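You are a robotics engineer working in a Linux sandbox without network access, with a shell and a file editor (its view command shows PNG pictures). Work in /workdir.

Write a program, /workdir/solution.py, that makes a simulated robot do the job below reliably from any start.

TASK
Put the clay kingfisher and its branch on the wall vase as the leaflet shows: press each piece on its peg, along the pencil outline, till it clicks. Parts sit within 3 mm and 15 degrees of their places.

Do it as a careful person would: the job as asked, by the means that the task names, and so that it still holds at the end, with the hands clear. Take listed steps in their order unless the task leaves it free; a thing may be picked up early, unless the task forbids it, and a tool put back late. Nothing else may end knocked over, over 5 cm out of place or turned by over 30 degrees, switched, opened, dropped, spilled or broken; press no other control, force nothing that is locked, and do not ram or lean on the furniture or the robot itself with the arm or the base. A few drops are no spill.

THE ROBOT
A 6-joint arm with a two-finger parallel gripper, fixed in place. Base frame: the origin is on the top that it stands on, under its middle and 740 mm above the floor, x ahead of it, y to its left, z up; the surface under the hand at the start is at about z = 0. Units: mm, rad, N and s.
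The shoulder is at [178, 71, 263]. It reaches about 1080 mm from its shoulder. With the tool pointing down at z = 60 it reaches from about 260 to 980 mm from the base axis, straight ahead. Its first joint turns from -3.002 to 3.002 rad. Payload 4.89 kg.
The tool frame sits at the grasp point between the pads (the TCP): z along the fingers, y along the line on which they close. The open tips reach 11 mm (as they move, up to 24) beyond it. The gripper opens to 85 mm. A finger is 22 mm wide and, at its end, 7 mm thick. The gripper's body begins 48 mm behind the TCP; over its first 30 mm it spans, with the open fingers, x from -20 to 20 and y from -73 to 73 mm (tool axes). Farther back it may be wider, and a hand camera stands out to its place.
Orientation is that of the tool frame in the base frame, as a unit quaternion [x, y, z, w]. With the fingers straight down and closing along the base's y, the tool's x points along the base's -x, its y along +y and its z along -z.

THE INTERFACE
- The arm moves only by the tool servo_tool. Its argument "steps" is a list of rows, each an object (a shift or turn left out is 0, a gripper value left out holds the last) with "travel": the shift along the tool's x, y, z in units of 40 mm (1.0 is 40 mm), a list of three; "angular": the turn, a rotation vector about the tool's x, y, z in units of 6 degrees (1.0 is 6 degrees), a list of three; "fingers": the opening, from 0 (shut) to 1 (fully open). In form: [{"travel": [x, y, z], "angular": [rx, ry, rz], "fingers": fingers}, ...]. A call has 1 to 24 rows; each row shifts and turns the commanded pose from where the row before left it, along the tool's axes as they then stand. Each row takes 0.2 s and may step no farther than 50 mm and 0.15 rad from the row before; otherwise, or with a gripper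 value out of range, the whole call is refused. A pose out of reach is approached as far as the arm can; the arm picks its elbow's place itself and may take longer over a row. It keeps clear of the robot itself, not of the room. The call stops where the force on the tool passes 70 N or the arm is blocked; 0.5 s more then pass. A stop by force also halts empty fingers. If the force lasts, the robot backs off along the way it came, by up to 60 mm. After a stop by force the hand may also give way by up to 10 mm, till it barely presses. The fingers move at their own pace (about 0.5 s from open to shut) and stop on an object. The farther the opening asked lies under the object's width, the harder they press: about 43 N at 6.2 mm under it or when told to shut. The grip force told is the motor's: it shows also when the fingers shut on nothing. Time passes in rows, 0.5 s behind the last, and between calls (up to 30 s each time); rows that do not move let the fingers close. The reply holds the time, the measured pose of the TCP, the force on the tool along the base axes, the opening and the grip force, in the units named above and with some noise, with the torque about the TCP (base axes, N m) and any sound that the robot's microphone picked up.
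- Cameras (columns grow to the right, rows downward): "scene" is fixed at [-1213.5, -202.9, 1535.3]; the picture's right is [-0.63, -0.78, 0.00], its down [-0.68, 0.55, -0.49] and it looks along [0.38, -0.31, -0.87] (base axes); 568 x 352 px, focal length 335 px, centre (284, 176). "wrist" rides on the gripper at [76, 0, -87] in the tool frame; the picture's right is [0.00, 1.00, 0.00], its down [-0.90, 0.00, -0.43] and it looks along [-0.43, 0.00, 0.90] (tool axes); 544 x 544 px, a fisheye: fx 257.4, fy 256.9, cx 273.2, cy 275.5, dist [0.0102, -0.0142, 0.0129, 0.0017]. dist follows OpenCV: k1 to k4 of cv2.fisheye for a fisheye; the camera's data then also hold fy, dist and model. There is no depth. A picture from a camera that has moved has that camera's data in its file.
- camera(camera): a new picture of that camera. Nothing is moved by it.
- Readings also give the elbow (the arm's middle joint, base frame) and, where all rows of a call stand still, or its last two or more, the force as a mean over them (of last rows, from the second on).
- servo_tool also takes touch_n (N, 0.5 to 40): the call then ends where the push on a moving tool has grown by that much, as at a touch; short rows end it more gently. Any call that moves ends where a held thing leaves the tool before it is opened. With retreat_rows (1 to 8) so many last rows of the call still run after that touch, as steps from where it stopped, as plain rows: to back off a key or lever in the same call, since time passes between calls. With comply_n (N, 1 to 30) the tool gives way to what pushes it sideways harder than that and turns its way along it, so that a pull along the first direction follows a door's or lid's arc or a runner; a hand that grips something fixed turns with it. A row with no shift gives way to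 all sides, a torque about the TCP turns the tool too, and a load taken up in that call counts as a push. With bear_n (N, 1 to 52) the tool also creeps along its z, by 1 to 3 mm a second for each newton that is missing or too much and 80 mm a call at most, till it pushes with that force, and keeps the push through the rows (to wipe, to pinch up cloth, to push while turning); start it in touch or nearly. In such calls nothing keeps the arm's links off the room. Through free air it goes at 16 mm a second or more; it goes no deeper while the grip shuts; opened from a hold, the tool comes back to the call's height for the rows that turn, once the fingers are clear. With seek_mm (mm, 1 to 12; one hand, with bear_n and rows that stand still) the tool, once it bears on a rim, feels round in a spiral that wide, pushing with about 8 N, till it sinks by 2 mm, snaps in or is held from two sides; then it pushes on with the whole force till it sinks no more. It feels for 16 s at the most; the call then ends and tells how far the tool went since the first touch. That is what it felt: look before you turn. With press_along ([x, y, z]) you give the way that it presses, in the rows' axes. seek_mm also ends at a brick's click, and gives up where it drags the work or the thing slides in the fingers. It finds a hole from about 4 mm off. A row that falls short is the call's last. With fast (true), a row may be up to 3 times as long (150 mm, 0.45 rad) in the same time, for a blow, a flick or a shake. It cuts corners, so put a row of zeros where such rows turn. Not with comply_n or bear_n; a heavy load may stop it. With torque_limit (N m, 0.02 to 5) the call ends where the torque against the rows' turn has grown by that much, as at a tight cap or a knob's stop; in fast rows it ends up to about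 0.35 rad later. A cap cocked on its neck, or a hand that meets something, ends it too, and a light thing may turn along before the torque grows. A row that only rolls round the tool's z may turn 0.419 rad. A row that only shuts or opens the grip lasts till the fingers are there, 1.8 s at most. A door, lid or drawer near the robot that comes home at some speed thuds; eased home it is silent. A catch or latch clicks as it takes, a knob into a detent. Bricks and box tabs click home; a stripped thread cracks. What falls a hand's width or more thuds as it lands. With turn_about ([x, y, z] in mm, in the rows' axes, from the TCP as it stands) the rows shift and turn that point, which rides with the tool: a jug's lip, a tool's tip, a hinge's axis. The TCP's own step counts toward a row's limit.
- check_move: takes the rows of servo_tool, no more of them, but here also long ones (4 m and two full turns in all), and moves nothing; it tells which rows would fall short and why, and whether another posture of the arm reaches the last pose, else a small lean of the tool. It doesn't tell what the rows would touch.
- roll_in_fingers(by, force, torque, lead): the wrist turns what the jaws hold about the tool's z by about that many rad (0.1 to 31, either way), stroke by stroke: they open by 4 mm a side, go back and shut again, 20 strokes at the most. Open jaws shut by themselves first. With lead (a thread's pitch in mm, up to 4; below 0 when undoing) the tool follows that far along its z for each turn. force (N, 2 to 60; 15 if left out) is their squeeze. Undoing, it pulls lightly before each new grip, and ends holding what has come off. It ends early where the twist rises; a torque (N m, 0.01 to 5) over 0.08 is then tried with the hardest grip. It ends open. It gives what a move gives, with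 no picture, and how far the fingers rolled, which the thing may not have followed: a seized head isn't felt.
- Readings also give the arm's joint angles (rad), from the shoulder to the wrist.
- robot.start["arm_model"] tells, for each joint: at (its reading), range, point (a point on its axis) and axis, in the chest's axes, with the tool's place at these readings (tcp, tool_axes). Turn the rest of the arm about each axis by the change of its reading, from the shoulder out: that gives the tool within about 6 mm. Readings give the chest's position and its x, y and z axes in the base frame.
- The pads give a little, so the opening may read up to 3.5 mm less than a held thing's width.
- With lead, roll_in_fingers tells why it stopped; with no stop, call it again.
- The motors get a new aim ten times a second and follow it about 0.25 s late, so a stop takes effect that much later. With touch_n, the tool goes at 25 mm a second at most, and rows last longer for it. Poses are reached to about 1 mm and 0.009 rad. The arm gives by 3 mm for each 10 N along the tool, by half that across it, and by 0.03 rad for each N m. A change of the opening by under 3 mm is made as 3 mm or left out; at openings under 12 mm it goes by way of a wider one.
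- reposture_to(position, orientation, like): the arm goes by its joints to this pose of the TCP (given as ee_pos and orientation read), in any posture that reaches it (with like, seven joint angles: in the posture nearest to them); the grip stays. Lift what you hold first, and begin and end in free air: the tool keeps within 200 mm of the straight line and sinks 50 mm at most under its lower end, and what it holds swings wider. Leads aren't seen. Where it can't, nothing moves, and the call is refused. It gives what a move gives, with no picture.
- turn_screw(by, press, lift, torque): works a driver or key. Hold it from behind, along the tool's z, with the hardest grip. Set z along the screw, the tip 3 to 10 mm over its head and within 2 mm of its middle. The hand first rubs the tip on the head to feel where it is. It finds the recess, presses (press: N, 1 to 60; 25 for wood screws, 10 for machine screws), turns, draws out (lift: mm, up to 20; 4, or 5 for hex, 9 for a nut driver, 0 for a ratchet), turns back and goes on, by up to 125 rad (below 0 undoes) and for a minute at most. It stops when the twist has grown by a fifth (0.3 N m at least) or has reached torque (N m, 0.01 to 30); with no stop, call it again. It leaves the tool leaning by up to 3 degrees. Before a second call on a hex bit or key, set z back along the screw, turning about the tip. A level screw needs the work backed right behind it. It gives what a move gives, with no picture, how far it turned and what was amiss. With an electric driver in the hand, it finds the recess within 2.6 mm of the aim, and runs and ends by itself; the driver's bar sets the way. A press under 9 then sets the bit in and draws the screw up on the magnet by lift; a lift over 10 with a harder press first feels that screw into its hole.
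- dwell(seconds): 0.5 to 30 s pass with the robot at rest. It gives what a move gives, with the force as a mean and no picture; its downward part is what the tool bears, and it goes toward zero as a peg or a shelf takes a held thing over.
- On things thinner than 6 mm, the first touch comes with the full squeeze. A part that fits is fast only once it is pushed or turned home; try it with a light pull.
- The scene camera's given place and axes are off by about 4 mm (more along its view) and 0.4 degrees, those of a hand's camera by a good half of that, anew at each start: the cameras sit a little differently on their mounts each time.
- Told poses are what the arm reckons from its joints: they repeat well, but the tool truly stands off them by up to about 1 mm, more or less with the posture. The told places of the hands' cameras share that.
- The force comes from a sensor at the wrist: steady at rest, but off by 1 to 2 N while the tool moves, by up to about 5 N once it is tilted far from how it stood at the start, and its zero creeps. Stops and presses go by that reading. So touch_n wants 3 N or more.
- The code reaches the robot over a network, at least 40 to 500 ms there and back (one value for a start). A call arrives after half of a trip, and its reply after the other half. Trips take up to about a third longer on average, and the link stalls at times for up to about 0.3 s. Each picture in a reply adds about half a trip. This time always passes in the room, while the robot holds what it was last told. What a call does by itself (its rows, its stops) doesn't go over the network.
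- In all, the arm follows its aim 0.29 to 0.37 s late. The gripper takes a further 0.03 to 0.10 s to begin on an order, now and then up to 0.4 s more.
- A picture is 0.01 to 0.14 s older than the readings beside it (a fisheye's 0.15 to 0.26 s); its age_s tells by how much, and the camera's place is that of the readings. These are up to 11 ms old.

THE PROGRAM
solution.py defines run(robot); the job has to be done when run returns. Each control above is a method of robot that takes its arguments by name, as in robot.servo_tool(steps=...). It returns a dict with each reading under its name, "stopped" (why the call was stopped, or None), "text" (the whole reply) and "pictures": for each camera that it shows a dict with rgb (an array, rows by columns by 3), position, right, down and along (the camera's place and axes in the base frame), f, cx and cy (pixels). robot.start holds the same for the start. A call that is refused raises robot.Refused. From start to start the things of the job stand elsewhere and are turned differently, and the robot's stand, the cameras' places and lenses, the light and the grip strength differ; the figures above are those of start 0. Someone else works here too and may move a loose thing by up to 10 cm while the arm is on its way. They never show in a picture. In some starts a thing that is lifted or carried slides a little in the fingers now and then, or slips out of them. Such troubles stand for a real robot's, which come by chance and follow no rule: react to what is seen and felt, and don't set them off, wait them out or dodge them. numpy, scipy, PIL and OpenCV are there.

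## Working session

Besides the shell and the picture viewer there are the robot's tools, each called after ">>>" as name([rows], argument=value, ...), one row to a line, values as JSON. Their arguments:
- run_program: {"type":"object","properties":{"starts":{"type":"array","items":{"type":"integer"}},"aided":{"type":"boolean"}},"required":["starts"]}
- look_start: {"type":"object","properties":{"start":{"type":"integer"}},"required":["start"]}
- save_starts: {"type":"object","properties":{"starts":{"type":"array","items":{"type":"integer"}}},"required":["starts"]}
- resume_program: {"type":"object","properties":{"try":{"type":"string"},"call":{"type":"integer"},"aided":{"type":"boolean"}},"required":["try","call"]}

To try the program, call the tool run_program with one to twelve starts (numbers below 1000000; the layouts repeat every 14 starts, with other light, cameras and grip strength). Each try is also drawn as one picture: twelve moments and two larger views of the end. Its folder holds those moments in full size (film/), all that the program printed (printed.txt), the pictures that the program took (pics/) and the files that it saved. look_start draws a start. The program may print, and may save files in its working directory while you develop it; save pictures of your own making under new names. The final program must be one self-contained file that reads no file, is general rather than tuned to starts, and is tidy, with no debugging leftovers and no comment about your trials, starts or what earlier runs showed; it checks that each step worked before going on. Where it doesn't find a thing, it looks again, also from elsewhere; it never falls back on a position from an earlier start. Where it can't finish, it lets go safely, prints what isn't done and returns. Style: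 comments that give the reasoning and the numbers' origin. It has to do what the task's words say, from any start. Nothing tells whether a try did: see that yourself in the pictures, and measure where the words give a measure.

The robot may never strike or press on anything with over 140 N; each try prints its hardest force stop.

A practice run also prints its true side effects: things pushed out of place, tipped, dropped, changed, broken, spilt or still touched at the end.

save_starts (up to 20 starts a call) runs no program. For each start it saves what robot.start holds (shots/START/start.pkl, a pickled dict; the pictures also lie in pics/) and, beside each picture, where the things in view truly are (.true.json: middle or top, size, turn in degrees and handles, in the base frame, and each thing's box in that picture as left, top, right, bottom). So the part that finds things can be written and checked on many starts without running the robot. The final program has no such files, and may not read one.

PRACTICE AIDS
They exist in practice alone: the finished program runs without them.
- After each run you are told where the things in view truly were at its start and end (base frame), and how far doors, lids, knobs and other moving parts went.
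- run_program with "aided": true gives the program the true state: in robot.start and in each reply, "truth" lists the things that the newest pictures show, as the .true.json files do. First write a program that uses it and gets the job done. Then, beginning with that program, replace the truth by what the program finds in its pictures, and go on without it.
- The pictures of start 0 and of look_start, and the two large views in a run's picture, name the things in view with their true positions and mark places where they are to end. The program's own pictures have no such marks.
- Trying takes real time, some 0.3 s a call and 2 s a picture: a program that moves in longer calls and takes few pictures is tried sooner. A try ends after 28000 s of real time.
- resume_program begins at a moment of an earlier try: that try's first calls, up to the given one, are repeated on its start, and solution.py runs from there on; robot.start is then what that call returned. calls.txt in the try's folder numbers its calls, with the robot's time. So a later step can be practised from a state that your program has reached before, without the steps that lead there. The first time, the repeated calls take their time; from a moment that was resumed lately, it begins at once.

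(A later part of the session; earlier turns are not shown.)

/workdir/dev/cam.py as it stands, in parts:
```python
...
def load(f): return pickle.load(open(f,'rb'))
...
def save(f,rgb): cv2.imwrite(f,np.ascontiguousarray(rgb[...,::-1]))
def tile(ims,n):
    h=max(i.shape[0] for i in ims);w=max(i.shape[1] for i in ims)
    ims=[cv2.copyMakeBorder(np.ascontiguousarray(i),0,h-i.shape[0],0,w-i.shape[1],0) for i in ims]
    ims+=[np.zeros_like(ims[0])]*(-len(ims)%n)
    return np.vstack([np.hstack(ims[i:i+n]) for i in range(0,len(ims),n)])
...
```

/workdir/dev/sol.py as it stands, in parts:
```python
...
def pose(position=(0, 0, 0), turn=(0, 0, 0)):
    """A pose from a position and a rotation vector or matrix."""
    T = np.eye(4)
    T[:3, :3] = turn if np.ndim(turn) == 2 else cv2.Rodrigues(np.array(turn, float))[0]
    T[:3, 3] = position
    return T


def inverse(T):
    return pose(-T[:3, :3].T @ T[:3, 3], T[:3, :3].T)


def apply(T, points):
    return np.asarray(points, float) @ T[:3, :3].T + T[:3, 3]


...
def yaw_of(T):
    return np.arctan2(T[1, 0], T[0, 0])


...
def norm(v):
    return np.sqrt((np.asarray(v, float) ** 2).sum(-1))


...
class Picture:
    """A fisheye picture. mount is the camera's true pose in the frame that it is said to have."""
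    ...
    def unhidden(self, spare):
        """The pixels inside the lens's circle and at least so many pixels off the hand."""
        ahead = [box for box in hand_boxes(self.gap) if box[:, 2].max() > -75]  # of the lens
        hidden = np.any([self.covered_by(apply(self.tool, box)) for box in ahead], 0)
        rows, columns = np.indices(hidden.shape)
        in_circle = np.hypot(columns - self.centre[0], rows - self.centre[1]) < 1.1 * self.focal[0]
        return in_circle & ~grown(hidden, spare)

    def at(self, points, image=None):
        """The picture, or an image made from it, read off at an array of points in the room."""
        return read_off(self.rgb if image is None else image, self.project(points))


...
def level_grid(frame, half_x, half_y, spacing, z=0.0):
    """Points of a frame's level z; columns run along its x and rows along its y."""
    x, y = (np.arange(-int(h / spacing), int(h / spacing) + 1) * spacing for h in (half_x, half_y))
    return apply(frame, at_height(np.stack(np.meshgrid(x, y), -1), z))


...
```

```bash
cd /workdir && cat src/20_arm.py
```

```text
# ---------------------------------------------------------------- the hand and the room

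CAMERA = pose([76, 0, -87], [0, -0.445, 0])  # the hand camera's nominal place; it looks along z
OPEN = 85.0


def tip_reach(gap):
    """How far the fingertips stand beyond the TCP, as felt on the bench at these openings."""
    return np.interp(gap, [20, 30, 40, 55, 70, 85], [24.2, 23.5, 22.4, 20.0, 16.3, 11.2])


def box_points(low, high, spacing):
    """Points on the faces of a box."""
    axes = [np.linspace(a, b, int(np.ceil((b - a) / spacing)) + 1) for a, b in zip(low, high)]
    grid = np.stack(np.meshgrid(*axes), -1).reshape(-1, 3)
    return grid[(np.isclose(grid, low) | np.isclose(grid, high)).any(1)]


def hand_boxes(gap):
    """The hand as boxes in the tool frame, the four boxes of the fingers first.

    The sizes are from the data sheet, side views and touches of the leaning hand on the bench.
    """
    y, tip = gap / 2, tip_reach(gap)
    waist, hips = min(73, y + 42), max(64, y + 31)
    one_side = [box_points([-11, y, tip - 16], [11, y + 7.5, tip], 3),
                box_points([-11, y, tip - 36], [11, y + 13, tip - 16], 5),
                box_points([-15, y - 2, tip - 58], [15, y + 30, tip - 36], 12)]
    return [box * [1, side, 1] for box in one_side for side in (1, -1)] + [
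        box_points([-20, -waist, -70], [20, waist, tip - 58], 14),
        box_points([-20, -hips, -105], [20, hips, -70], 14),
        box_points([-52, -16, -130], [-30, 16, -85], 14),
        box_points([-38, -38, -190], [38, 38, -85], 16),
        apply(CAMERA, box_points([-16, -22, -35], [14, 22, 0], 12))]


def pointing_down(position, yaw, pitch=0.0):
    """A tool pose with the camera toward yaw; a positive pitch raises the camera."""
    x = heading(yaw)
    return pose(position, np.c_[x, np.cross(-UP, x), -UP]) @ pose(turn=[0, pitch, 0])


class Relief:
    """The heights of all that the hand must keep off, on a 1 mm grid over the arm's reach."""
    CORNER, SHAPE = np.array([-200, -1300]), (2600, 1600)
    WALL = 2000

    def __init__(self, heights=None):
        self.heights = np.zeros(self.SHAPE, np.float32) if heights is None else heights.copy()
        self.widened = {}

    def add(self, outline, height):
        """Raise the ground inside an outline; height is a number or a function of x, y."""
        cells = outline[:, :2] - self.CORNER
        low = np.clip(np.floor(cells.min(0)), 0, self.SHAPE[::-1]).astype(int)
        high = np.clip(np.ceil(cells.max(0)) + 1, 0, self.SHAPE[::-1]).astype(int)
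        patch = self.heights[low[1]:high[1], low[0]:high[0]]
        if patch.size:
            inside = filled(patch.shape, cells - low)
            if callable(height):
                height = height(np.argwhere(inside)[:, ::-1] + low + self.CORNER)
            patch[inside] = np.maximum(patch[inside], height)
            self.widened = {}

    def under(self, points, within=0):
        """The greatest height within so many mm of each point."""
        if within not in self.widened:
            self.widened[within] = cv2.dilate(self.heights, np.ones((2 * within + 1,) * 2))
        cells = np.rint(points[..., :2] - self.CORNER).astype(int)
        cells = np.clip(cells, 0, np.array(self.SHAPE[::-1]) - 1)
        return self.widened[within][cells[..., 1], cells[..., 0]]

    def clearance(self, points, within=0):
        return (points[:, 2] - self.under(points, within)).min()


def filled(shape, polygon):
    mask = np.zeros(shape, np.uint8)
    cv2.fillPoly(mask, [np.rint(polygon * 16).astype(np.int32)], 1, shift=4)
    return mask > 0


# ---------------------------------------------------------------- the arm
# Link lengths as robot.start["arm_model"] gives them.

SHOULDER = np.array([60.0, 0.0, 263.0])  # on the first joint's axis
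UPPER_ARM, FOREARM, WRIST_OFFSET, WRIST_LINK, TOOL_LENGTH = 425.0, 392.0, 134.0, 100.0, 242.0
STRETCH = UPPER_ARM + FOREARM - 6  # keeps the elbow off its stop
ROLL_LIMIT = 2.98  # the last joint ends at 3.05


def posture_of(T):
    """A tool pose as first joint, the forearm's end in the arm's plane, and three wrist angles."""
    x, _, z, tcp = T[:3].T
    wrist = tcp - TOOL_LENGTH * z - SHOULDER
    swing = np.arctan2(wrist[1], wrist[0]) - np.arcsin(min(1, WRIST_OFFSET / norm(wrist[:2])))
    out, side = heading(swing), heading(swing + np.pi / 2)
    link = unit(np.cross(z, side))
    end = wrist - WRIST_LINK * link
    return np.array([swing, end @ out, end[2], np.arctan2(link[2], link @ out),
                     np.arcsin(z @ side), np.arctan2(np.cross(x, link) @ z, -link @ x)])


def pose_of(posture):
    swing, reach, rise, pitch, lean, roll = posture
    out, side = heading(swing), heading(swing + np.pi / 2)
    link = np.cos(pitch) * out + np.sin(pitch) * UP
    z = np.cos(lean) * np.cross(side, link) + np.sin(lean) * side
    x = -np.cos(roll) * link - np.sin(roll) * np.cross(z, link)
    wrist = SHOULDER + reach * out + rise * UP + WRIST_OFFSET * side + WRIST_LINK * link
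    return pose(wrist + TOOL_LENGTH * z, np.c_[x, np.cross(z, x), z])


def in_reach(T):
    """Within the joints' ranges, and well away from the shoulder's and wrist's dead points."""
    _, reach, rise, pitch, lean, roll = posture_of(T)
    return (reach > 120 and np.hypot(reach, rise) < STRETCH and abs(pitch) < 1.4
            and abs(lean) < 1.15 and abs(roll) < ROLL_LIMIT)


def raised(T, by):
    """The pose so much higher, drawn in where the arm would be overstretched there."""
    posture = posture_of(T) + [0, 0, by, 0, 0, 0]
    posture[1] = min(posture[1], np.sqrt((STRETCH + 3) ** 2 - posture[2] ** 2))
    return pose_of(posture)


def link_points(T):
    """Points on the centre lines of the wrist and of the forearm."""
    swing, reach, rise = posture_of(T)[:3]
    out, side = heading(swing), heading(swing + np.pi / 2)
    span = np.hypot(reach, rise)
    slope = np.arctan2(rise, reach) + np.arccos(np.clip(
        (span ** 2 + UPPER_ARM ** 2 - FOREARM ** 2) / (2 * span * UPPER_ARM), -1, 1))
    elbow = SHOULDER + UPPER_ARM * (np.cos(slope) * out + np.sin(slope) * UP)
    end = SHOULDER + reach * out + rise * UP
    knots = [elbow, end, end + WRIST_OFFSET * side, apply(T, [0, 0, -TOOL_LENGTH])]
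    return np.vstack([np.linspace(a, b, 6) for a, b in zip(knots, knots[1:])])


class Hand:
    """The hand at one opening, for judging room."""

    def __init__(self, gap):
        boxes = hand_boxes(gap)
        self.fingers, self.rest = np.vstack(boxes[:4]), np.vstack(boxes[4:])

    def room(self, relief, T, beside=1):
        """How far the hand could sink. The body keeps 3 mm spare, and the links are 60 mm thick."""
        return min(relief.clearance(apply(T, self.fingers), beside),
                   relief.clearance(apply(T, self.rest), 9) - 3,
                   relief.clearance(link_points(T), 55) - 70)


class Arm:
    """Moves the tool by absolute poses and keeps the last readings."""

    def __init__(self, robot):
        self.robot = robot
        self.relief = Relief()
        self.load = np.zeros((0, 3))  # points of what is held, in the tool frame
        self.snapped = False  # whether a snap was heard since this was last cleared
        self.note(robot.start)

    def note(self, reply):
        self.reply = reply
        self.pose = pose(reply["ee_pos"], Rotation.from_quat(reply["orientation"]).as_matrix())
        self.gap = reply["finger_gap"]
        heard = [line for line in reply["text"].splitlines() if line.startswith("heard")]
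        self.snapped |= any("snap" in line or "click" in line for line in heard)

    def servo(self, rows, **options):
        """One call; tells whether it ran to its end."""
        self.note(self.robot.servo_tool(steps=rows, **options))
        return not self.reply["stopped"] and "out of reach" not in self.reply["text"]

    def rows_through(self, poses, step, turn=0.13):
        """Rows that lead in straight lines through these poses."""
        rows, here = [], self.pose
        for there in poses:
            shift, spin = there[:3, 3] - here[:3, 3], turn_of(inverse(here) @ there)
            count = int(max(1, np.ceil(norm(shift) / step), np.ceil(norm(spin) / turn)))
            for i in range(count):
                axes = (here @ pose(turn=spin * i / count))[:3, :3]
                rows.append({"travel": (shift @ axes / count / 40).tolist(),
                             "angular": (np.degrees(spin) / count / 6).tolist()})
            here = there
        return rows

    def move(self, *poses, step=45.0, **options):
        """Go through the poses; two still rows at the end let the arm and the picture settle."""
        rows = self.rows_through(poses, step) + [{}, {}]
        size = int(np.ceil(len(rows) / np.ceil(len(rows) / 24)))
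        return all(self.servo(rows[i:i + size], **options) for i in range(0, len(rows), size))

    def settle(self, T, within=0.6):
        """Each move ends some 0.4 mm off at random, so try a few times for a close one."""
        for _ in range(4):
            if norm(self.pose[:3, 3] - T[:3, 3]) < within or not self.move(T, step=5):
                break

    def set_gap(self, gap):
        self.servo([{"fingers": float(np.clip(gap / OPEN, 0, 1))}, {}])

    def way_to(self, goal, margin=18.0):
        """Poses that lead up, over all that stands in between, and down to the goal.

        Blending postures keeps every joint in its range. Close to its base the hand has
        no room to turn, so it first draws out to where the forearm ends 300 mm away.
        """
        knots = [posture_of(self.pose), posture_of(goal)]
        if abs(knots[1] - knots[0])[3:].max() > 0.5:
            knots[1:1] = [np.maximum(k, [-np.inf, 300] + [-np.inf] * 4) for k in knots]
        way = [self.pose]
        for a, b in zip(knots, knots[1:]):
            count = int(np.ceil(norm((b - a) * [max(a[1], b[1]) + 200, 1, 1, 350, 350, 320]) / 38))
            way += [pose_of(a + (b - a) * (i + 1) / count) for i in range(count)]
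        hand = Hand(self.gap)
        hand.fingers = np.vstack([hand.fingers, self.load])
        lift = np.array([max(0, margin - hand.room(self.relief, T, 20)) for T in way])
        if lift.max() > 400:
            return None
        # Rise early and sink late, with no dip in between.
        lift = ndimage.maximum_filter1d(lift, 3)
        lift = np.minimum(np.maximum.accumulate(lift), np.maximum.accumulate(lift[::-1])[::-1])
        return [raised(T, by) for T, by in zip(way, lift)] + [goal]

    def can_go(self, goal, *then):
        """Whether there is a way on which the arm also keeps clear of the robot itself."""
        way = self.way_to(goal)
        if way is None:
            return False
        way = [way[i] for i in np.unique(np.linspace(0, len(way) - 2, 16).astype(int))]
        rows = self.rows_through(way + [goal, *then], step=np.inf, turn=np.inf)
        return "fall short" not in self.robot.check_move(steps=rows)["text"]

    def travel(self, goal, margin=18.0):
        way = self.way_to(goal, margin)
        if way is None:
            raise Trouble("there is no free way for the arm")
        if not self.move(*way):
            raise Trouble(f"the arm didn't arrive ({self.reply['stopped'] or 'out of reach'})")
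```

```bash
cd /workdir && cat src/30_camera.py src/70_look.py
```

```text
# ---------------------------------------------------------------- the hand camera

class Picture:
    """A fisheye picture. mount is the camera's true pose in the frame that it is said to have."""

    def __init__(self, data, tool, gap, mount):
        self.rgb = data["rgb"].astype(np.float32)
        self.told = pose(data["position"], np.c_[data["right"], data["down"], data["along"]])
        self.pose = self.told @ mount
        self.focal = np.array([data["f"], data["fy"]])
        self.centre = np.array([data["cx"], data["cy"]]) - 0.5  # from pixel edges to indices
        self.distortion = np.r_[np.asarray(data["dist"])[::-1], 1]
        self.tool, self.gap = tool, gap

    def project(self, points):
        local = (np.asarray(points, float) - self.pose[:3, 3]) @ self.pose[:3, :3]
        off_axis = norm(local[..., :2]) + 1e-9
        angle = np.arctan2(off_axis, local[..., 2])
        bent = angle * np.polyval(self.distortion, np.minimum(angle, 1.4) ** 2)
        return self.centre + self.focal * local[..., :2] * (bent / off_axis)[..., None]

    def rays(self, pixels):
        flat = (pixels - self.centre) / self.focal
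        angle = bent = norm(flat)
        for _ in range(5):
            angle = bent / np.polyval(self.distortion, angle ** 2)
        return at_height(unit(flat) * np.sin(angle)[..., None], np.cos(angle)) @ self.pose[:3, :3].T

    def on_level(self, pixels, z):
        """Where these pixels' rays meet the level z."""
        rays, eye = self.rays(pixels), self.pose[:3, 3]
        return eye + rays * ((z - eye[2]) / rays[..., 2])[..., None]

    def covered_by(self, points):
        """The pixels that a convex thing covers."""
        pixels = self.project(points)
        return filled(self.rgb.shape[:2], pixels[hull_of(pixels)])

    def unhidden(self, spare):
        """The pixels inside the lens's circle and at least so many pixels off the hand."""
        ahead = [box for box in hand_boxes(self.gap) if box[:, 2].max() > -75]  # of the lens
        hidden = np.any([self.covered_by(apply(self.tool, box)) for box in ahead], 0)
        rows, columns = np.indices(hidden.shape)
        in_circle = np.hypot(columns - self.centre[0], rows - self.centre[1]) < 1.1 * self.focal[0]
        return in_circle & ~grown(hidden, spare)

    def at(self, points, image=None):
        """The picture, or an image made from it, read off at an array of points in the room."""
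        return read_off(self.rgb if image is None else image, self.project(points))


def read_off(image, pixels):
    return cv2.remap(image.astype(np.float32, copy=False), pixels.astype(np.float32), None,
                     cv2.INTER_LINEAR)


def grown(mask, by):
    """A mask widened by so many pixels, or narrowed if that is below zero."""
    disc = cv2.getStructuringElement(cv2.MORPH_ELLIPSE, (2 * abs(by) + 1,) * 2)
    return (cv2.dilate if by > 0 else cv2.erode)(mask.astype(np.uint8), disc) > 0


def level_grid(frame, half_x, half_y, spacing, z=0.0):
    """Points of a frame's level z; columns run along its x and rows along its y."""
    x, y = (np.arange(-int(h / spacing), int(h / spacing) + 1) * spacing for h in (half_x, half_y))
    return apply(frame, at_height(np.stack(np.meshgrid(x, y), -1), z))


def tints(rgb):
    """Log red over green and log green over blue, which shade changes little."""
    log = np.log(rgb + 6)
    return log[..., 0] - log[..., 1], log[..., 1] - log[..., 2]


def ramp(value, zero, one):
    return np.clip((value - zero) / (one - zero), 0, 1)


def camera_at(target, distance, yaw, pitch=0.0):
    """The tool pose from which the camera's axis meets the target at this distance."""
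    T = pointing_down(target, yaw, pitch)
    return T @ pose(-apply(CAMERA, distance * UP))


# ---------------------------------------------------------------- finding the vase

def spot_vase(picture):
    """The vase's rough pose, as the orange shape with bare bench round it, and the match, up to 1."""
    spacing, half = 4.0, 45
    grid = level_grid(pose([600, 0, 0]), 700, 1000, spacing, FACE / 2)
    red, green = tints(picture.at(grid))
    seen = picture.at(grid, picture.unhidden(14))
    warm = ramp(red + green, 0.15, 0.35) * ramp(red, -0.02, 0.04)
    orange = ramp(red, 0.1, 0.35) * ramp(green, 0.3, 0.7)
    within = (seen * (warm + orange - 1)).astype(np.float32)
    without = (seen * (1 - 2 * warm)).astype(np.float32)
    best = (-np.inf, None)
    for yaw in around(120):
        outline = apply(pose(turn=yaw * UP), at_height(VASE_OUTLINE, 0))[:, :2]
        inside = filled((2 * half + 1,) * 2, outline / spacing + half)
        ring = grown(inside, 5) & ~inside
        match = sum(share * cv2.filter2D(image, -1, mask.astype(np.float32) / mask.sum())
                    for share, image, mask in ((0.65, within, inside), (0.35, without, ring)))
        if match.max() > best[0]:
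            where = grid.reshape(-1, 3)[match.argmax()] * [1, 1, 0]
            best = (match.max(), pose(where, yaw * UP))
    return best[1], best[0]


def pencil_lines(pieces):
    """Points and normals of the outlines still in sight, but for those that run side by side."""
    lines = [(p, *along_outline(p.outline + p.seat[:2, 3], 1.5)) for p in pieces if not p.carrier]
    points, normals = [], []
    for piece, own, outward in lines:
        others = np.vstack([line for other, line, _ in lines if other is not piece])
        alone = (norm(own[:, None] - others).min(1) > 3) & (not piece.seated)
        points.append(own[alone])
        normals.append(outward[alone])
    return at_height(np.vstack(points), FACE), at_height(np.vstack(normals), 0)


def darkness(picture):
    """How much darker each pixel is than those round it, on bare terracotta only."""
    shade = np.log(picture.rgb[..., 0] + picture.rgb[..., 1] + 12)
    bare = grown((sum(tints(picture.rgb)) > 0.45) & picture.unhidden(4), -2)
    dip = cv2.morphologyEx(cv2.GaussianBlur(shade, (0, 0), 0.6), cv2.MORPH_BLACKHAT, np.ones((5, 5)))
    dip = np.minimum(dip, 0.08)  # about a pencil line's contrast; pegs count no more than that
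    return (dip - cv2.GaussianBlur(dip, (0, 0), 3)) * bare, bare


def match_lines(picture, vase, points, reach, turns):
    """The vase's pose within this reach and these turns that best lays its lines on dark pixels."""
    spacing, half = 0.5, 120
    dark = picture.at(level_grid(vase, half + reach, half + reach, spacing, FACE), darkness(picture)[0])
    best = (-np.inf, None)
    for yaw in turns:
        drawing = np.zeros((int(2 * half / spacing) + 1,) * 2, np.float32)
        cells = np.rint((apply(pose(turn=yaw * UP), points) + half) / spacing).astype(int)
        drawing[cells[:, 1], cells[:, 0]] = 1 / len(points)
        _, value, _, cell = cv2.minMaxLoc(cv2.matchTemplate(dark, drawing, cv2.TM_CCORR))
        if value > best[0]:
            best = (value, vase @ pose([*(np.array(cell) * spacing - reach), 0], yaw * UP))
    return best[1]


def measure_lines(picture, vase, points, normals, reach):
    """Which points have a thin dark line within reach across them, and at which pixels."""
    across = np.arange(-reach - 1, reach + 1.01, 0.1)
    tangents = np.cross(UP, normals)
    strips = [apply(vase, (points + a * tangents)[:, None] + across[:, None] * normals[:, None])
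              for a in (-0.6, 0, 0.6)]
    shade = np.log(np.mean([picture.at(strip)[..., :2].sum(-1) for strip in strips], 0) + 12)
    shade = ndimage.gaussian_filter1d(shade, 2.5, axis=1)
    dip = (shade[:, :-20] + shade[:, 20:]) / 2 - shade[:, 10:-10]
    index, each = dip.argmax(1), np.arange(len(points))
    depth = np.minimum(shade[each, index], shade[each, index + 20]) - shade[each, index + 10]
    found = ((depth > 0.012) & (index > 0) & (index < dip.shape[1] - 1)
             & (picture.at(strips[1], darkness(picture)[1]).min(1) > 0.5))
    return found, picture.project(strips[1][each, index + 10])[found]


def line_errors(picture, vase, points, normals, pixels):
    seen = apply(inverse(vase), picture.on_level(pixels, vase[2, 3] + FACE))
    return ((seen - points) * normals).sum(1)


def track_vase(picture, vase, pieces, reach, turns):
    """The vase's pose from its pencil lines in one picture, and how many points agree with it."""
    points, normals = pencil_lines(pieces)
    if not len(points):
        return vase, 0
    vase = match_lines(picture, vase, points, reach, turns)
    found, pixels = measure_lines(picture, vase, points, normals, 1.2)

    def moved(x):
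        return vase @ pose([x[0], x[1], 0], x[2] / 100 * UP)

    def errors(x):
        return np.r_[line_errors(picture, moved(x), points[found], normals[found], pixels), 0.1 * x]

    fit = least_squares(errors, np.zeros(3), loss="cauchy", f_scale=0.2)
    return moved(fit.x), int((abs(fit.fun[:-3]) < 0.3).sum())


def calibrate(pictures, vase, pieces):
    """The camera's mount and the vase's pose that explain the lines from all sides.

    The mount is off by some mm, more than a peg forgives; as the hand turns, its error
    turns along while the vase stays, so the two can be told apart.
    """
    points, normals = pencil_lines(pieces)
    sightings = []
    for picture in pictures:
        apparent, _ = track_vase(picture, vase, pieces, 14, np.radians([-1, 0, 1]))
        sightings.append(measure_lines(picture, apparent, points, normals, 2.5))

    def unpack(x):
        return pose(x[:3], x[3:6] / 500), vase @ pose(x[6:9], x[9] / 100 * UP)

    def errors(x):
        mount, placed = unpack(x)
        for picture in pictures:
            picture.pose = picture.told @ mount
        return np.concatenate([line_errors(picture, placed, points[found], normals[found], pixels)
                               for picture, (found, pixels) in zip(pictures, sightings)] + [0.05 * x])

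    x = np.zeros(10)
    for reach in (1.5, 0.8, 0.8):
        x = least_squares(errors, x, loss="soft_l1", f_scale=0.15, max_nfev=30).x
        spread = np.median(abs(errors(x)))
        sightings = [measure_lines(p, unpack(x)[1], points, normals, reach) for p in pictures]
    return *unpack(x), spread


# ---------------------------------------------------------------- looking

class Eyes:
    """Takes the hand camera to where it has to look."""

    def __init__(self, arm):
        self.arm = arm
        self.mount = np.eye(4)

    def picture(self):
        data = self.arm.robot.camera(camera="wrist")["pictures"]["wrist"]
        return Picture(data, self.arm.pose, self.arm.gap, self.mount)

    def viewpoints(self, target, distance, earlier):
        """Tool poses that show the target clear of the fingers, the best first.

        A first view should be from straight above; further ones from well apart, for depth.
        """
        here, rated = posture_of(self.arm.pose), []
        taken = [unit(picture.pose[:3, 3] - target) for picture in earlier]
        hands = [(pointing_down((0, 0, 0), yaw, pitch) @ pose(-CAMERA[:3, 3]), pitch)
                 for yaw in around(12) for pitch in (-0.25, 0, 0.25, 0.5, 0.8)]
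        sights = [(UP, 0)] + [(np.sin(lean) * heading(side) + np.cos(lean) * UP, lean)
                              for lean in (0.25, 0.5, 0.7) for side in around(12)]
        for sight, lean in sights:
            line = target + np.arange(25, distance, 5.0)[:, None] * sight
            if self.arm.relief.clearance(line, 9) < 0:
                continue
            apart = min([norm(sight - other) for other in taken], default=1)
            cost = 6 * abs(lean - (0.5 if taken else 0)) + 12 * max(0, 0.5 - apart)
            for hand, pitch in hands:
                up, aside, ahead = -sight @ (hand @ CAMERA)[:3, :3]
                T = shifted(hand, target + distance * sight)
                if 0 < up < 0.7 * ahead and abs(aside) < 0.55 * ahead and in_reach(T):
                    effort = abs(posture_of(T) - here)[3:] @ [0.5, 0.5, 0.3]
                    rated.append((cost + effort + 0.5 * abs(pitch), T))
        return [T for _, T in sorted(rated, key=lambda pair: pair[0])]

    def look_at(self, target, distance, earlier=()):
        """A picture of the target, or None if the arm can't get a view of it."""
        if self.arm.gap < OPEN - 3:
            self.arm.set_gap(OPEN)
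        hand = Hand(OPEN)
        free = (T for T in self.viewpoints(target, distance, earlier)
                if hand.room(self.arm.relief, T, 20) > 15)
        for _, T in zip(range(25), free):
            if self.arm.can_go(T):
                self.arm.travel(T, margin=30)
                return self.picture()
        return None

    def find_vase(self, pieces):
        """The vase's rough pose, confirmed by its pencil lines.

        Nothing is known of the bench yet, so the hand stays higher than the leaflet's 265 mm.
        """
        arm, high = self.arm, 330.0
        for attempt in range(8):
            arm.travel(pointing_down([*arm.pose[:2, 3], high],
                                     posture_of(arm.pose)[0] + np.pi + (0, 1.6, -1.6)[attempt % 3]))
            vase, match = spot_vase(self.picture())
            if match < 0.1:
                continue
            over = pointing_down([*vase[:2, 3], high], np.arctan2(vase[1, 3], vase[0, 3]) + np.pi)
            over = shifted(over, -70 * over[:3, 0])  # the camera over it, not the fingers
            if not in_reach(over):
                continue
            arm.travel(over)
            vase, match = spot_vase(self.picture())
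            if match < 0.3 or norm(vase[:2, 3] - over[:2, 3]) > 220:
                continue
            close = camera_at(apply(vase, [0, -10, FACE]), 160, yaw_of(vase) - np.pi / 2, 0.4)
            arm.travel(shifted(close, (high - close[2, 3]) * UP))
            arm.travel(close)
            vase, agreeing = track_vase(self.picture(), vase, pieces, 20, np.radians(range(-6, 7)))
            if agreeing > 150:  # a wrong pose gets some 30 of the 840 points, the right one 500
                return vase
            arm.travel(shifted(close, (high - close[2, 3]) * UP))
        raise Trouble("the vase wasn't found")

    def calibrate_on(self, vase, pieces):
        """Learn the camera's mount from views all round; returns the vase's exact pose."""
        pictures = []
        for degrees, pitch in ((-90, 0.9), (20, 0.3), (-40, 0), (-90, -0.3), (-140, 0.5), (-200, 0.1)):
            T = camera_at(apply(vase, [0, -25, FACE]), 165, yaw_of(vase) + np.radians(degrees), pitch)
            if in_reach(T) and self.arm.can_go(T):
                self.arm.travel(T)
                pictures.append(self.picture())
        if len(pictures) < 3:
            raise Trouble("the vase can't be seen from enough sides")
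        self.mount, vase, spread = calibrate(pictures, vase, pieces)
        if spread > 0.3:  # a good fit leaves 0.1 mm
            raise Trouble("the camera couldn't be calibrated on the vase")
        return vase
```

```bash
cd /workdir && cat dev/build.sh dev/hook.py dev/e7.py dev/cam.py
```

```text
cd /workdir; cat src/*.py > dev/sol.py; cat src/*.py $@ > solution.py
import pickle, time, traceback
_N=[0];_TAG=['x'];_TRUTH={}
def _picture(self):
    rep=self.arm.robot.camera(camera="wrist");d=dict(rep["pictures"]["wrist"])
    d.update(tool=self.arm.pose,gap=self.arm.gap,mount=self.mount,truth=rep.get('truth'),tag=_TAG[0],t=self.arm.reply['time_s'])
    pickle.dump(d,open(f'{_N[0]:03d}_{_TAG[0].replace(" ","-")}.pkl','wb'))
    p=Picture(d,self.arm.pose,self.arm.gap,self.mount);p.n=_N[0];p.truth=rep.get('truth');_N[0]+=1
    return p
Eyes.picture=_picture
_cg=Arm.can_go
def _can(self,goal,*then):
    r=_cg(self,goal,*then)
    if not r: print('  no-go',goal[:3,3].round(),posture_of(goal).round(2))
    return r
Arm.can_go=_can
def run(robot):
    arm=Arm(robot);eyes=Eyes(arm);pieces=make_pieces()
    arm.relief.add(np.array([[-200,-218],[152,-218],[152,137],[-200,137.]]),95)
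    _TAG[0]='find';vase=eyes.find_vase(pieces)
    arm.relief.add(apply(vase,at_height(VASE_OUTLINE,0)),51)
    _TAG[0]='calib';vase=eyes.calibrate_on(vase,pieces)
    pickle.dump((vase,eyes.mount),open('vase.pk','wb'))
    log=[f'{vase[:3,3].round(1)} {np.degrees(yaw_of(vase)):.1f} {eyes.mount[:3,3].round(1)}']
    arm.relief.add(apply(vase,[[-245,150,0],[245,150,0],[245,400,0],[-245,400,0]]),lambda xy:np.minimum(270,(apply(inverse(vase),at_height(xy,0))[:,1]-150)*1.73))
    arm.relief.add(apply(vase,[[-460,-350,0],[460,-350,0],[460,200,0],[-460,200,0]]),20)
    T={}
    _TAG[0]='survey'
    for x,y in((0,-220),(-290,-220),(-290,50),(0,30),(290,50),(290,-220)):
        p=eyes.look_at(apply(vase,[x,y,30]),270)
        if p is None: log.append('no survey');continue
        for t in p.truth: T[t['name'],tuple(t['centre'])]=t
    L=sorted([t for t in T.values() if 'clay' in t['name']],key=lambda t:-apply(inverse(vase),t['centre'])[0])
    for i,t in enumerate(L):
        _TAG[0]=f'p{i:02d} '+t['name']+' %d %d'%tuple(t['centre'][:2]);P=[]
        for k in range(4):
            try: p=eyes.look_at(np.array(t['centre']),155,P)
            except Trouble as e: log.append(str(e)+arm.reply['text'][-160:]+str(posture_of(arm.pose).round(2)));p=None
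            if p is None: log.append('no view '+t['name']);break
            P.append(p)
    print(log)
Arm.can_go=_cg
import numpy as np, cv2, pickle, glob
def load(f): return pickle.load(open(f,'rb'))
def project(pic,P):
    P=np.asarray(P,float);d=P-pic['position']
    x=d@pic['right'];y=d@pic['down'];z=d@pic['along']
    r=np.hypot(x,y)+1e-12;t=np.arctan2(r,z);k=pic['dist'];t2=t*t
    td=t*(1+t2*(k[0]+t2*(k[1]+t2*(k[2]+t2*k[3]))))
    return np.stack([pic['cx']+pic['f']*td*x/r,pic['cy']+pic['fy']*td*y/r],-1)
def rays(pic,uv):
    uv=np.asarray(uv,float);x=(uv[...,0]-pic['cx'])/pic['f'];y=(uv[...,1]-pic['cy'])/pic['fy']
    td=np.hypot(x,y)+1e-12;t=td.copy();k=pic['dist']
    for _ in range(8):
        t2=t*t;t=td/(1+t2*(k[0]+t2*(k[1]+t2*(k[2]+t2*k[3]))))
    s=np.sin(t)/td
    return (s*x)[...,None]*pic['right']+(s*y)[...,None]*pic['down']+np.cos(t)[...,None]*pic['along']
def plane(pic,o,ex,ey,w,h,res,interp=cv2.INTER_CUBIC):
    """picture of plane: centre o, right ex, up ey"""
    xs=(np.arange(int(w/res))+.5)*res-w/2;ys=h/2-(np.arange(int(h/res))+.5)*res
    P=np.asarray(o,float)+xs[None,:,None]*np.asarray(ex)+ys[:,None,None]*np.asarray(ey)
    uv=project(pic,P).astype(np.float32)
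    return cv2.remap(pic['rgb'],uv[...,0],uv[...,1],interp)
def save(f,rgb): cv2.imwrite(f,np.ascontiguousarray(rgb[...,::-1]))
def tile(ims,n):
    h=max(i.shape[0] for i in ims);w=max(i.shape[1] for i in ims)
    ims=[cv2.copyMakeBorder(np.ascontiguousarray(i),0,h-i.shape[0],0,w-i.shape[1],0) for i in ims]
    ims+=[np.zeros_like(ims[0])]*(-len(ims)%n)
    return np.vstack([np.hstack(ims[i:i+n]) for i in range(0,len(ims),n)])
def triang(obs):
    A=np.zeros((3,3));b=np.zeros(3);L=[]
    for pic,uv in obs:
        d=rays(pic,np.array(uv,float));M=np.eye(3)-np.outer(d,d);A+=M;b+=M@pic['position'];L.append((M,pic['position']))
    p=np.linalg.solve(A,b);return p,[round(float(np.linalg.norm(M@(p-c))),2) for M,c in L]
def run(n): return [load(f) for f in sorted(glob.glob(f'/workdir/runs/{n:03d}_*/[0-9]*.pkl'))]
```

```bash
cd /workdir && ls runs | tail -20; ls runs/010_start14 | head -100; cat > dev/ds.py <<'E'
import sys,glob,pickle,os
sys.path.insert(0,'/workdir/dev')
from sol import *
import sol
from cam import save,tile
RUNS={}
for d in sorted(glob.glob('/workdir/runs/01[01]_start*')):
    RUNS[int(d.split('start')[1])%14]=d
def pic_of(f,mount=None):
    d=pickle.load(open(f,'rb'))
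    p=Picture(d,d['tool'],d['gap'],d['mount'] if mount is None else mount);p.truth=d['truth'];p.tag=d['tag'];p.file=f;p.data=d
    return p
def dataset(k,pat):
    d=RUNS[k] if isinstance(k,int) else k
    vase,mount=pickle.load(open(d+'/vase.pk','rb'))
    return vase,[pic_of(f,mount) for f in sorted(glob.glob(d+'/[0-9]*_'+pat+'.pkl'))]
def u8(a): return np.clip(a,0,255).astype(np.uint8)
E
bash dev/build.sh dev/hook.py dev/e7.py
cat > /tmp/a.py <<'E'
from ds import *
vase,P=dataset(0,'survey')
save('/tmp/a.png',tile([u8(p.rgb) for p in P],3))
E
cd dev; export OMP_NUM_THREADS=1; PYTHONPATH=. python /tmp/a.py
```

```text
004_start4
006_start10
007_start18
008_start18
009_start14
009_start18
010_start14
010_start16
010_start18
010_start25
011_start15
011_start19
011_start20
011_start24
011_start26
011_start27
011_start3
011_start7
011_start8
011_start9
000_find.pkl
001_find.pkl
002_find.pkl
003_calib.pkl
004_calib.pkl
005_calib.pkl
006_calib.pkl
007_calib.pkl
008_calib.pkl
009_survey.pkl
010_survey.pkl
011_survey.pkl
012_survey.pkl
013_survey.pkl
014_p00-long-clay-branch-627--853.pkl
015_p00-long-clay-branch-627--853.pkl
016_p00-long-clay-branch-627--853.pkl
017_p00-long-clay-branch-627--853.pkl
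018_p01-pink-clay-flower-884--500.pkl
019_p01-pink-clay-flower-884--500.pkl
020_p01-pink-clay-flower-884--500.pkl
021_p01-pink-clay-flower-884--500.pkl
022_p02-short-clay-twig-549--739.pkl
023_p02-short-clay-twig-549--739.pkl
024_p02-short-clay-twig-549--739.pkl
025_p02-short-clay-twig-549--739.pkl
026_p03-pink-clay-flower-823--456.pkl
027_p03-pink-clay-flower-823--456.pkl
028_p03-pink-clay-flower-823--456.pkl
029_p03-pink-clay-flower-823--456.pkl
030_p04-pink-clay-flower-698--567.pkl
031_p04-pink-clay-flower-698--567.pkl
032_p04-pink-clay-flower-698--567.pkl
033_p04-pink-clay-flower-698--567.pkl
034_p05-yellow-clay-leaf-732--497.pkl
035_p05-yellow-clay-leaf-732--497.pkl
036_p05-yellow-clay-leaf-732--497.pkl
037_p05-yellow-clay-leaf-732--497.pkl
038_p06-green-clay-leaf-462--632.pkl
039_p06-green-clay-leaf-462--632.pkl
040_p06-green-clay-leaf-462--632.pkl
041_p06-green-clay-leaf-462--632.pkl
042_p07-clay-fish-374--478.pkl
043_p07-clay-fish-374--478.pkl
044_p07-clay-fish-374--478.pkl
045_p07-clay-fish-374--478.pkl
046_p08-clay-kingfisher-tail-415--414.pkl
047_p08-clay-kingfisher-tail-415--414.pkl
048_p08-clay-kingfisher-tail-415--414.pkl
049_p08-clay-kingfisher-tail-415--414.pkl
050_p09-clay-kingfisher-body-462--267.pkl
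051_p09-clay-kingfisher-body-462--267.pkl
052_p09-clay-kingfisher-body-462--267.pkl
053_p09-clay-kingfisher-body-462--267.pkl
054_p10-clay-kingfisher-eye-431--202.pkl
055_p10-clay-kingfisher-eye-431--202.pkl
056_p10-clay-kingfisher-eye-431--202.pkl
057_p10-clay-kingfisher-eye-431--202.pkl
058_p11-clay-kingfisher-beak-380--223.pkl
059_p11-clay-kingfisher-beak-380--223.pkl
060_p11-clay-kingfisher-beak-380--223.pkl
061_p11-clay-kingfisher-beak-380--223.pkl
062_p12-clay-kingfisher-head-492--105.pkl
063_p12-clay-kingfisher-head-492--105.pkl
064_p12-clay-kingfisher-head-492--105.pkl
065_p12-clay-kingfisher-head-492--105.pkl
066_p13-clay-kingfisher-wing-294--171.pkl
067_p13-clay-kingfisher-wing-294--171.pkl
068_p13-clay-kingfisher-wing-294--171.pkl
069_p13-clay-kingfisher-wing-294--171.pkl
calls.txt
film
film.png
pics
printed.txt
solution.py
vase.pkTraceback (most recent call last):
  File "/tmp/a.py", line 1, in <module>
    from ds import *
  File "/workdir/dev/ds.py", line 3, in <module>
    from sol import *
  File "/workdir/dev/sol.py", line 8, in <module>
    import cv2
ModuleNotFoundError: No module named 'cv2'
```

View /tmp/a.png

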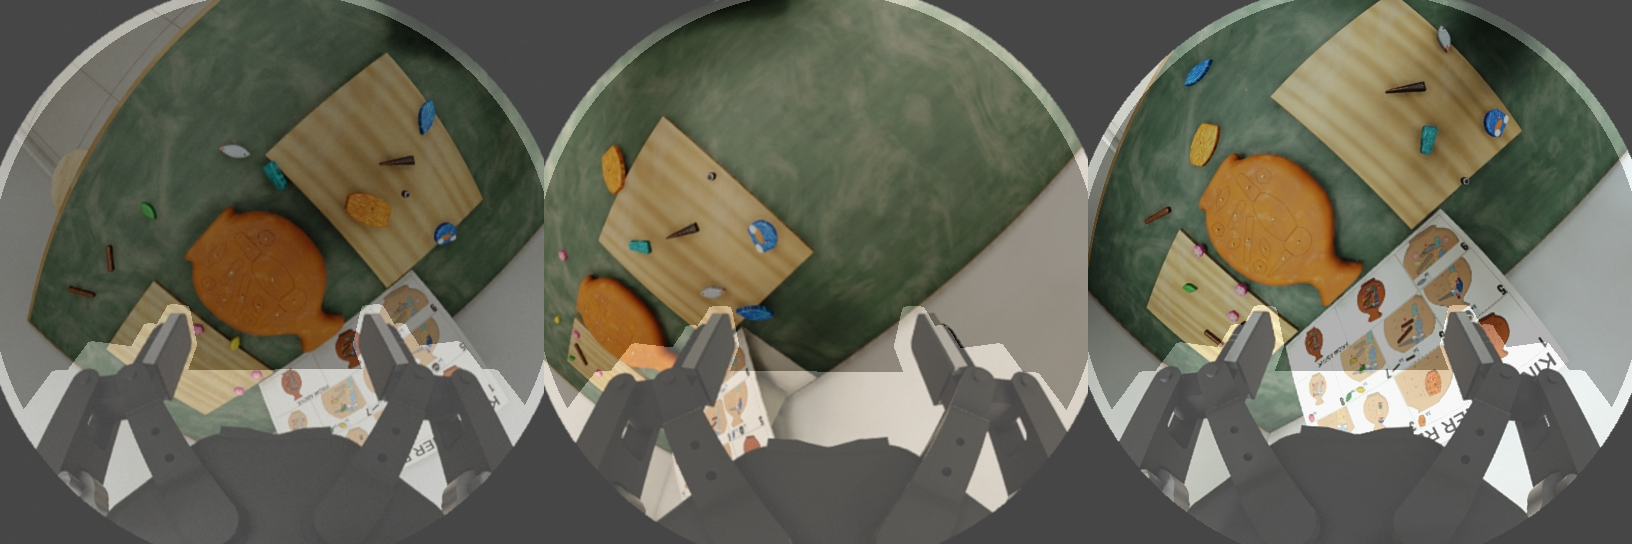

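```bash
cd /workdir; echo $PYTHONPATH; cat > dev/py <<'E'
#!/bin/bash
export OMP_NUM_THREADS=1 OPENBLAS_NUM_THREADS=1 PYTHONPATH=$PYTHONPATH:/workdir/dev
cd /workdir; cat src/*.py > dev/sol.py; exec python "$@"
E
chmod +x dev/py; dev/py /tmp/a.py
```

```text
(no output)
```

View /tmp/a.png

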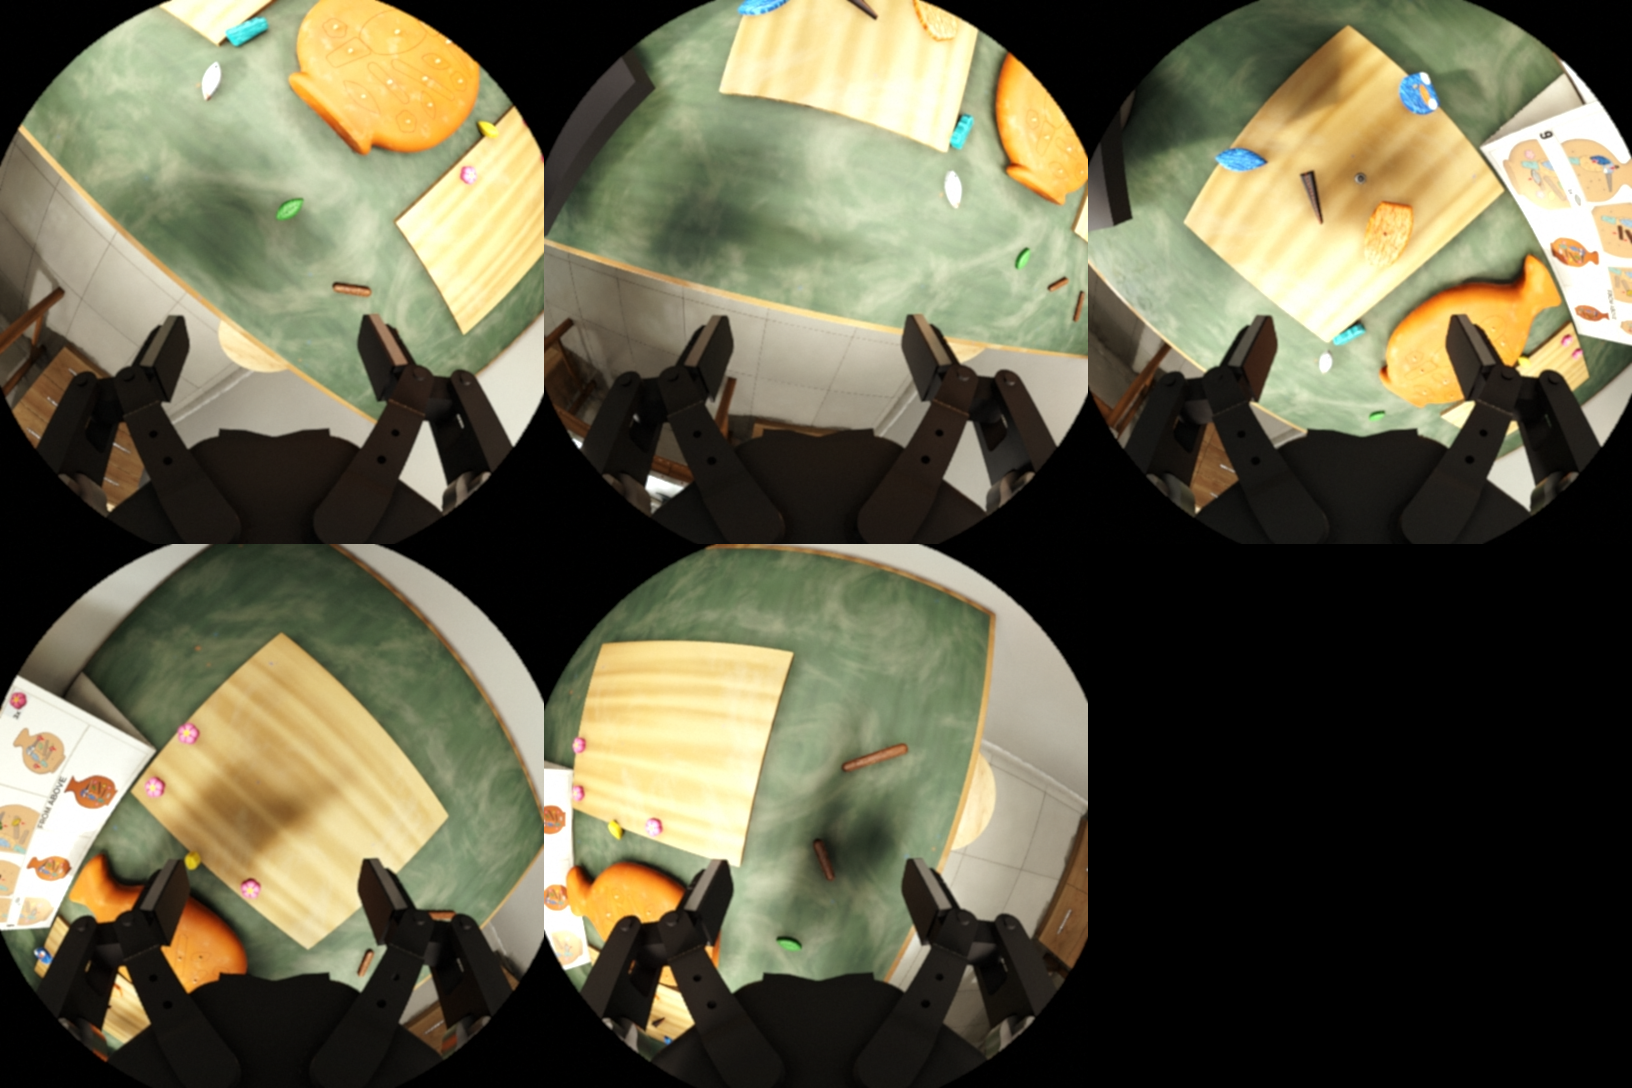

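```bash
cd /workdir; cat > /tmp/a.py <<'E'
from ds import *
ims=[]
for k in range(14):
    vase,P=dataset(k,'survey')
    g=level_grid(vase,700,480,2.6,12)
    best=np.full(g.shape[:2],-1e9);im=np.zeros(g.shape,np.float32)
    for p in P:
        w=np.where(p.at(g,p.unhidden(6))>.99,-norm(g-p.pose[:3,3]),-1e9)
        m=w>best;im[m]=p.at(g)[m];best[m]=w[m]
    im=u8(im[::-1]).copy();cv2.putText(im,str(k),(5,25),0,1,(255,0,0),2);ims.append(im)
    T={t['name']:t for p in P for t in p.truth}
    print(k,round(np.degrees(yaw_of(vase)),1),vase[:2,3].round(),[(n[:7],apply(inverse(vase),t['centre']).round().tolist(),t['size'],round(t['yaw']-np.degrees(yaw_of(vase)))) for n,t in T.items() if 'clay' not in n and 'vase' not in n])
save('/tmp/a.png',tile(ims,3))
E
dev/py /tmp/a.py
```

```text
0 -45.3 [ 600. -424.] [('foliage', [286.0, 1.0, 6.0], [270.0, 320.0, 12.0], 0), ('bird wa', [-284.0, -1.0, 6.0], [270.0, 320.0, 12.0], 0), ('kingfis', [-0.0, 265.0, 133.0], [420.0, 193.0, 265.0], 0)]
1 -42.1 [ 696. -244.] [('foliage', [280.0, -16.0, 6.0], [270.0, 320.0, 12.0], -4), ('bird wa', [-273.0, 20.0, 6.0], [270.0, 320.0, 12.0], -3), ('kingfis', [12.0, 274.0, 133.0], [420.0, 193.0, 265.0], -2)]
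2 0.3 [571. 125.] [('foliage', [289.0, -2.0, 7.0], [270.0, 320.0, 12.0], 0), ('bird wa', [-281.0, 1.0, 7.0], [270.0, 320.0, 12.0], 0), ('kingfis', [5.0, 265.0, 134.0], [420.0, 193.0, 265.0], 0)]
3 -43.3 [ 625. -166.] [('foliage', [312.0, -27.0, 6.0], [270.0, 320.0, 12.0], -4), ('bird wa', [-269.0, 9.0, 6.0], [270.0, 320.0, 12.0], -2), ('kingfis', [22.0, 274.0, 133.0], [420.0, 193.0, 265.0], -2)]
4 -48.2 [ 482. -312.] [('foliage', [298.0, 21.0, 7.0], [270.0, 320.0, 12.0], 3), ('bird wa', [-271.0, -11.0, 7.0], [270.0, 320.0, 12.0], 3)]
5 -44.8 [ 711. -264.] [('foliage', [271.0, 8.0, 6.0], [270.0, 320.0, 12.0], 0), ('bird wa', [-287.0, -1.0, 6.0], [270.0, 320.0, 12.0], -2), ('kingfis', [-14.0, 273.0, 133.0], [420.0, 193.0, 265.0], 0)]
6 -42.7 [ 632. -171.] [('foliage', [291.0, -12.0, 6.0], [270.0, 320.0, 12.0], -2), ('bird wa', [-278.0, 10.0, 6.0], [270.0, 320.0, 12.0], -2), ('kingfis', [32.0, 265.0, 133.0], [420.0, 193.0, 265.0], -2)]
7 -45.4 [ 566. -390.] [('foliage', [284.0, 3.0, 6.0], [270.0, 320.0, 12.0], 0), ('bird wa', [-286.0, -1.0, 6.0], [270.0, 320.0, 12.0], 0), ('kingfis', [-3.0, 266.0, 133.0], [420.0, 193.0, 265.0], 0)]
8 -45.4 [ 602. -426.] [('foliage', [283.0, 3.0, 6.0], [270.0, 320.0, 12.0], 0), ('bird wa', [-287.0, -1.0, 6.0], [270.0, 320.0, 12.0], 0), ('kingfis', [-4.0, 265.0, 133.0], [420.0, 193.0, 265.0], 0)]
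9 -45.2 [ 599. -283.] [('foliage', [309.0, -18.0, 6.0], [270.0, 320.0, 12.0], -1), ('bird wa', [-283.0, 2.0, 6.0], [270.0, 320.0, 12.0], 0), ('kingfis', [1.0, 266.0, 133.0], [420.0, 193.0, 265.0], 0)]
10 -42.9 [ 572. -320.] [('foliage', [279.0, -14.0, 6.0], [270.0, 320.0, 12.0], -2), ('bird wa', [-291.0, 7.0, 6.0], [270.0, 320.0, 12.0], -2), ('kingfis', [3.0, 261.0, 133.0], [420.0, 193.0, 265.0], -2)]
11 0.3 [624.  73.] [('foliage', [275.0, -17.0, 6.0], [270.0, 320.0, 12.0], 3), ('bird wa', [-284.0, 4.0, 6.0], [270.0, 320.0, 12.0], 0), ('kingfis', [-16.0, 273.0, 133.0], [420.0, 193.0, 265.0], -1)]
12 -45.5 [ 497. -453.] [('foliage', [288.0, -4.0, 7.0], [270.0, 320.0, 12.0], 0), ('bird wa', [-282.0, -9.0, 7.0], [270.0, 320.0, 12.0], 0), ('kingfis', [-14.0, 263.0, 134.0], [420.0, 193.0, 265.0], 1)]
13 -46.9 [ 638. -187.] [('foliage', [276.0, 16.0, 6.0], [270.0, 320.0, 12.0], 2), ('bird wa', [-294.0, -3.0, 6.0], [270.0, 320.0, 12.0], 2), ('kingfis', [-17.0, 270.0, 133.0], [420.0, 193.0, 265.0], 2)]
```

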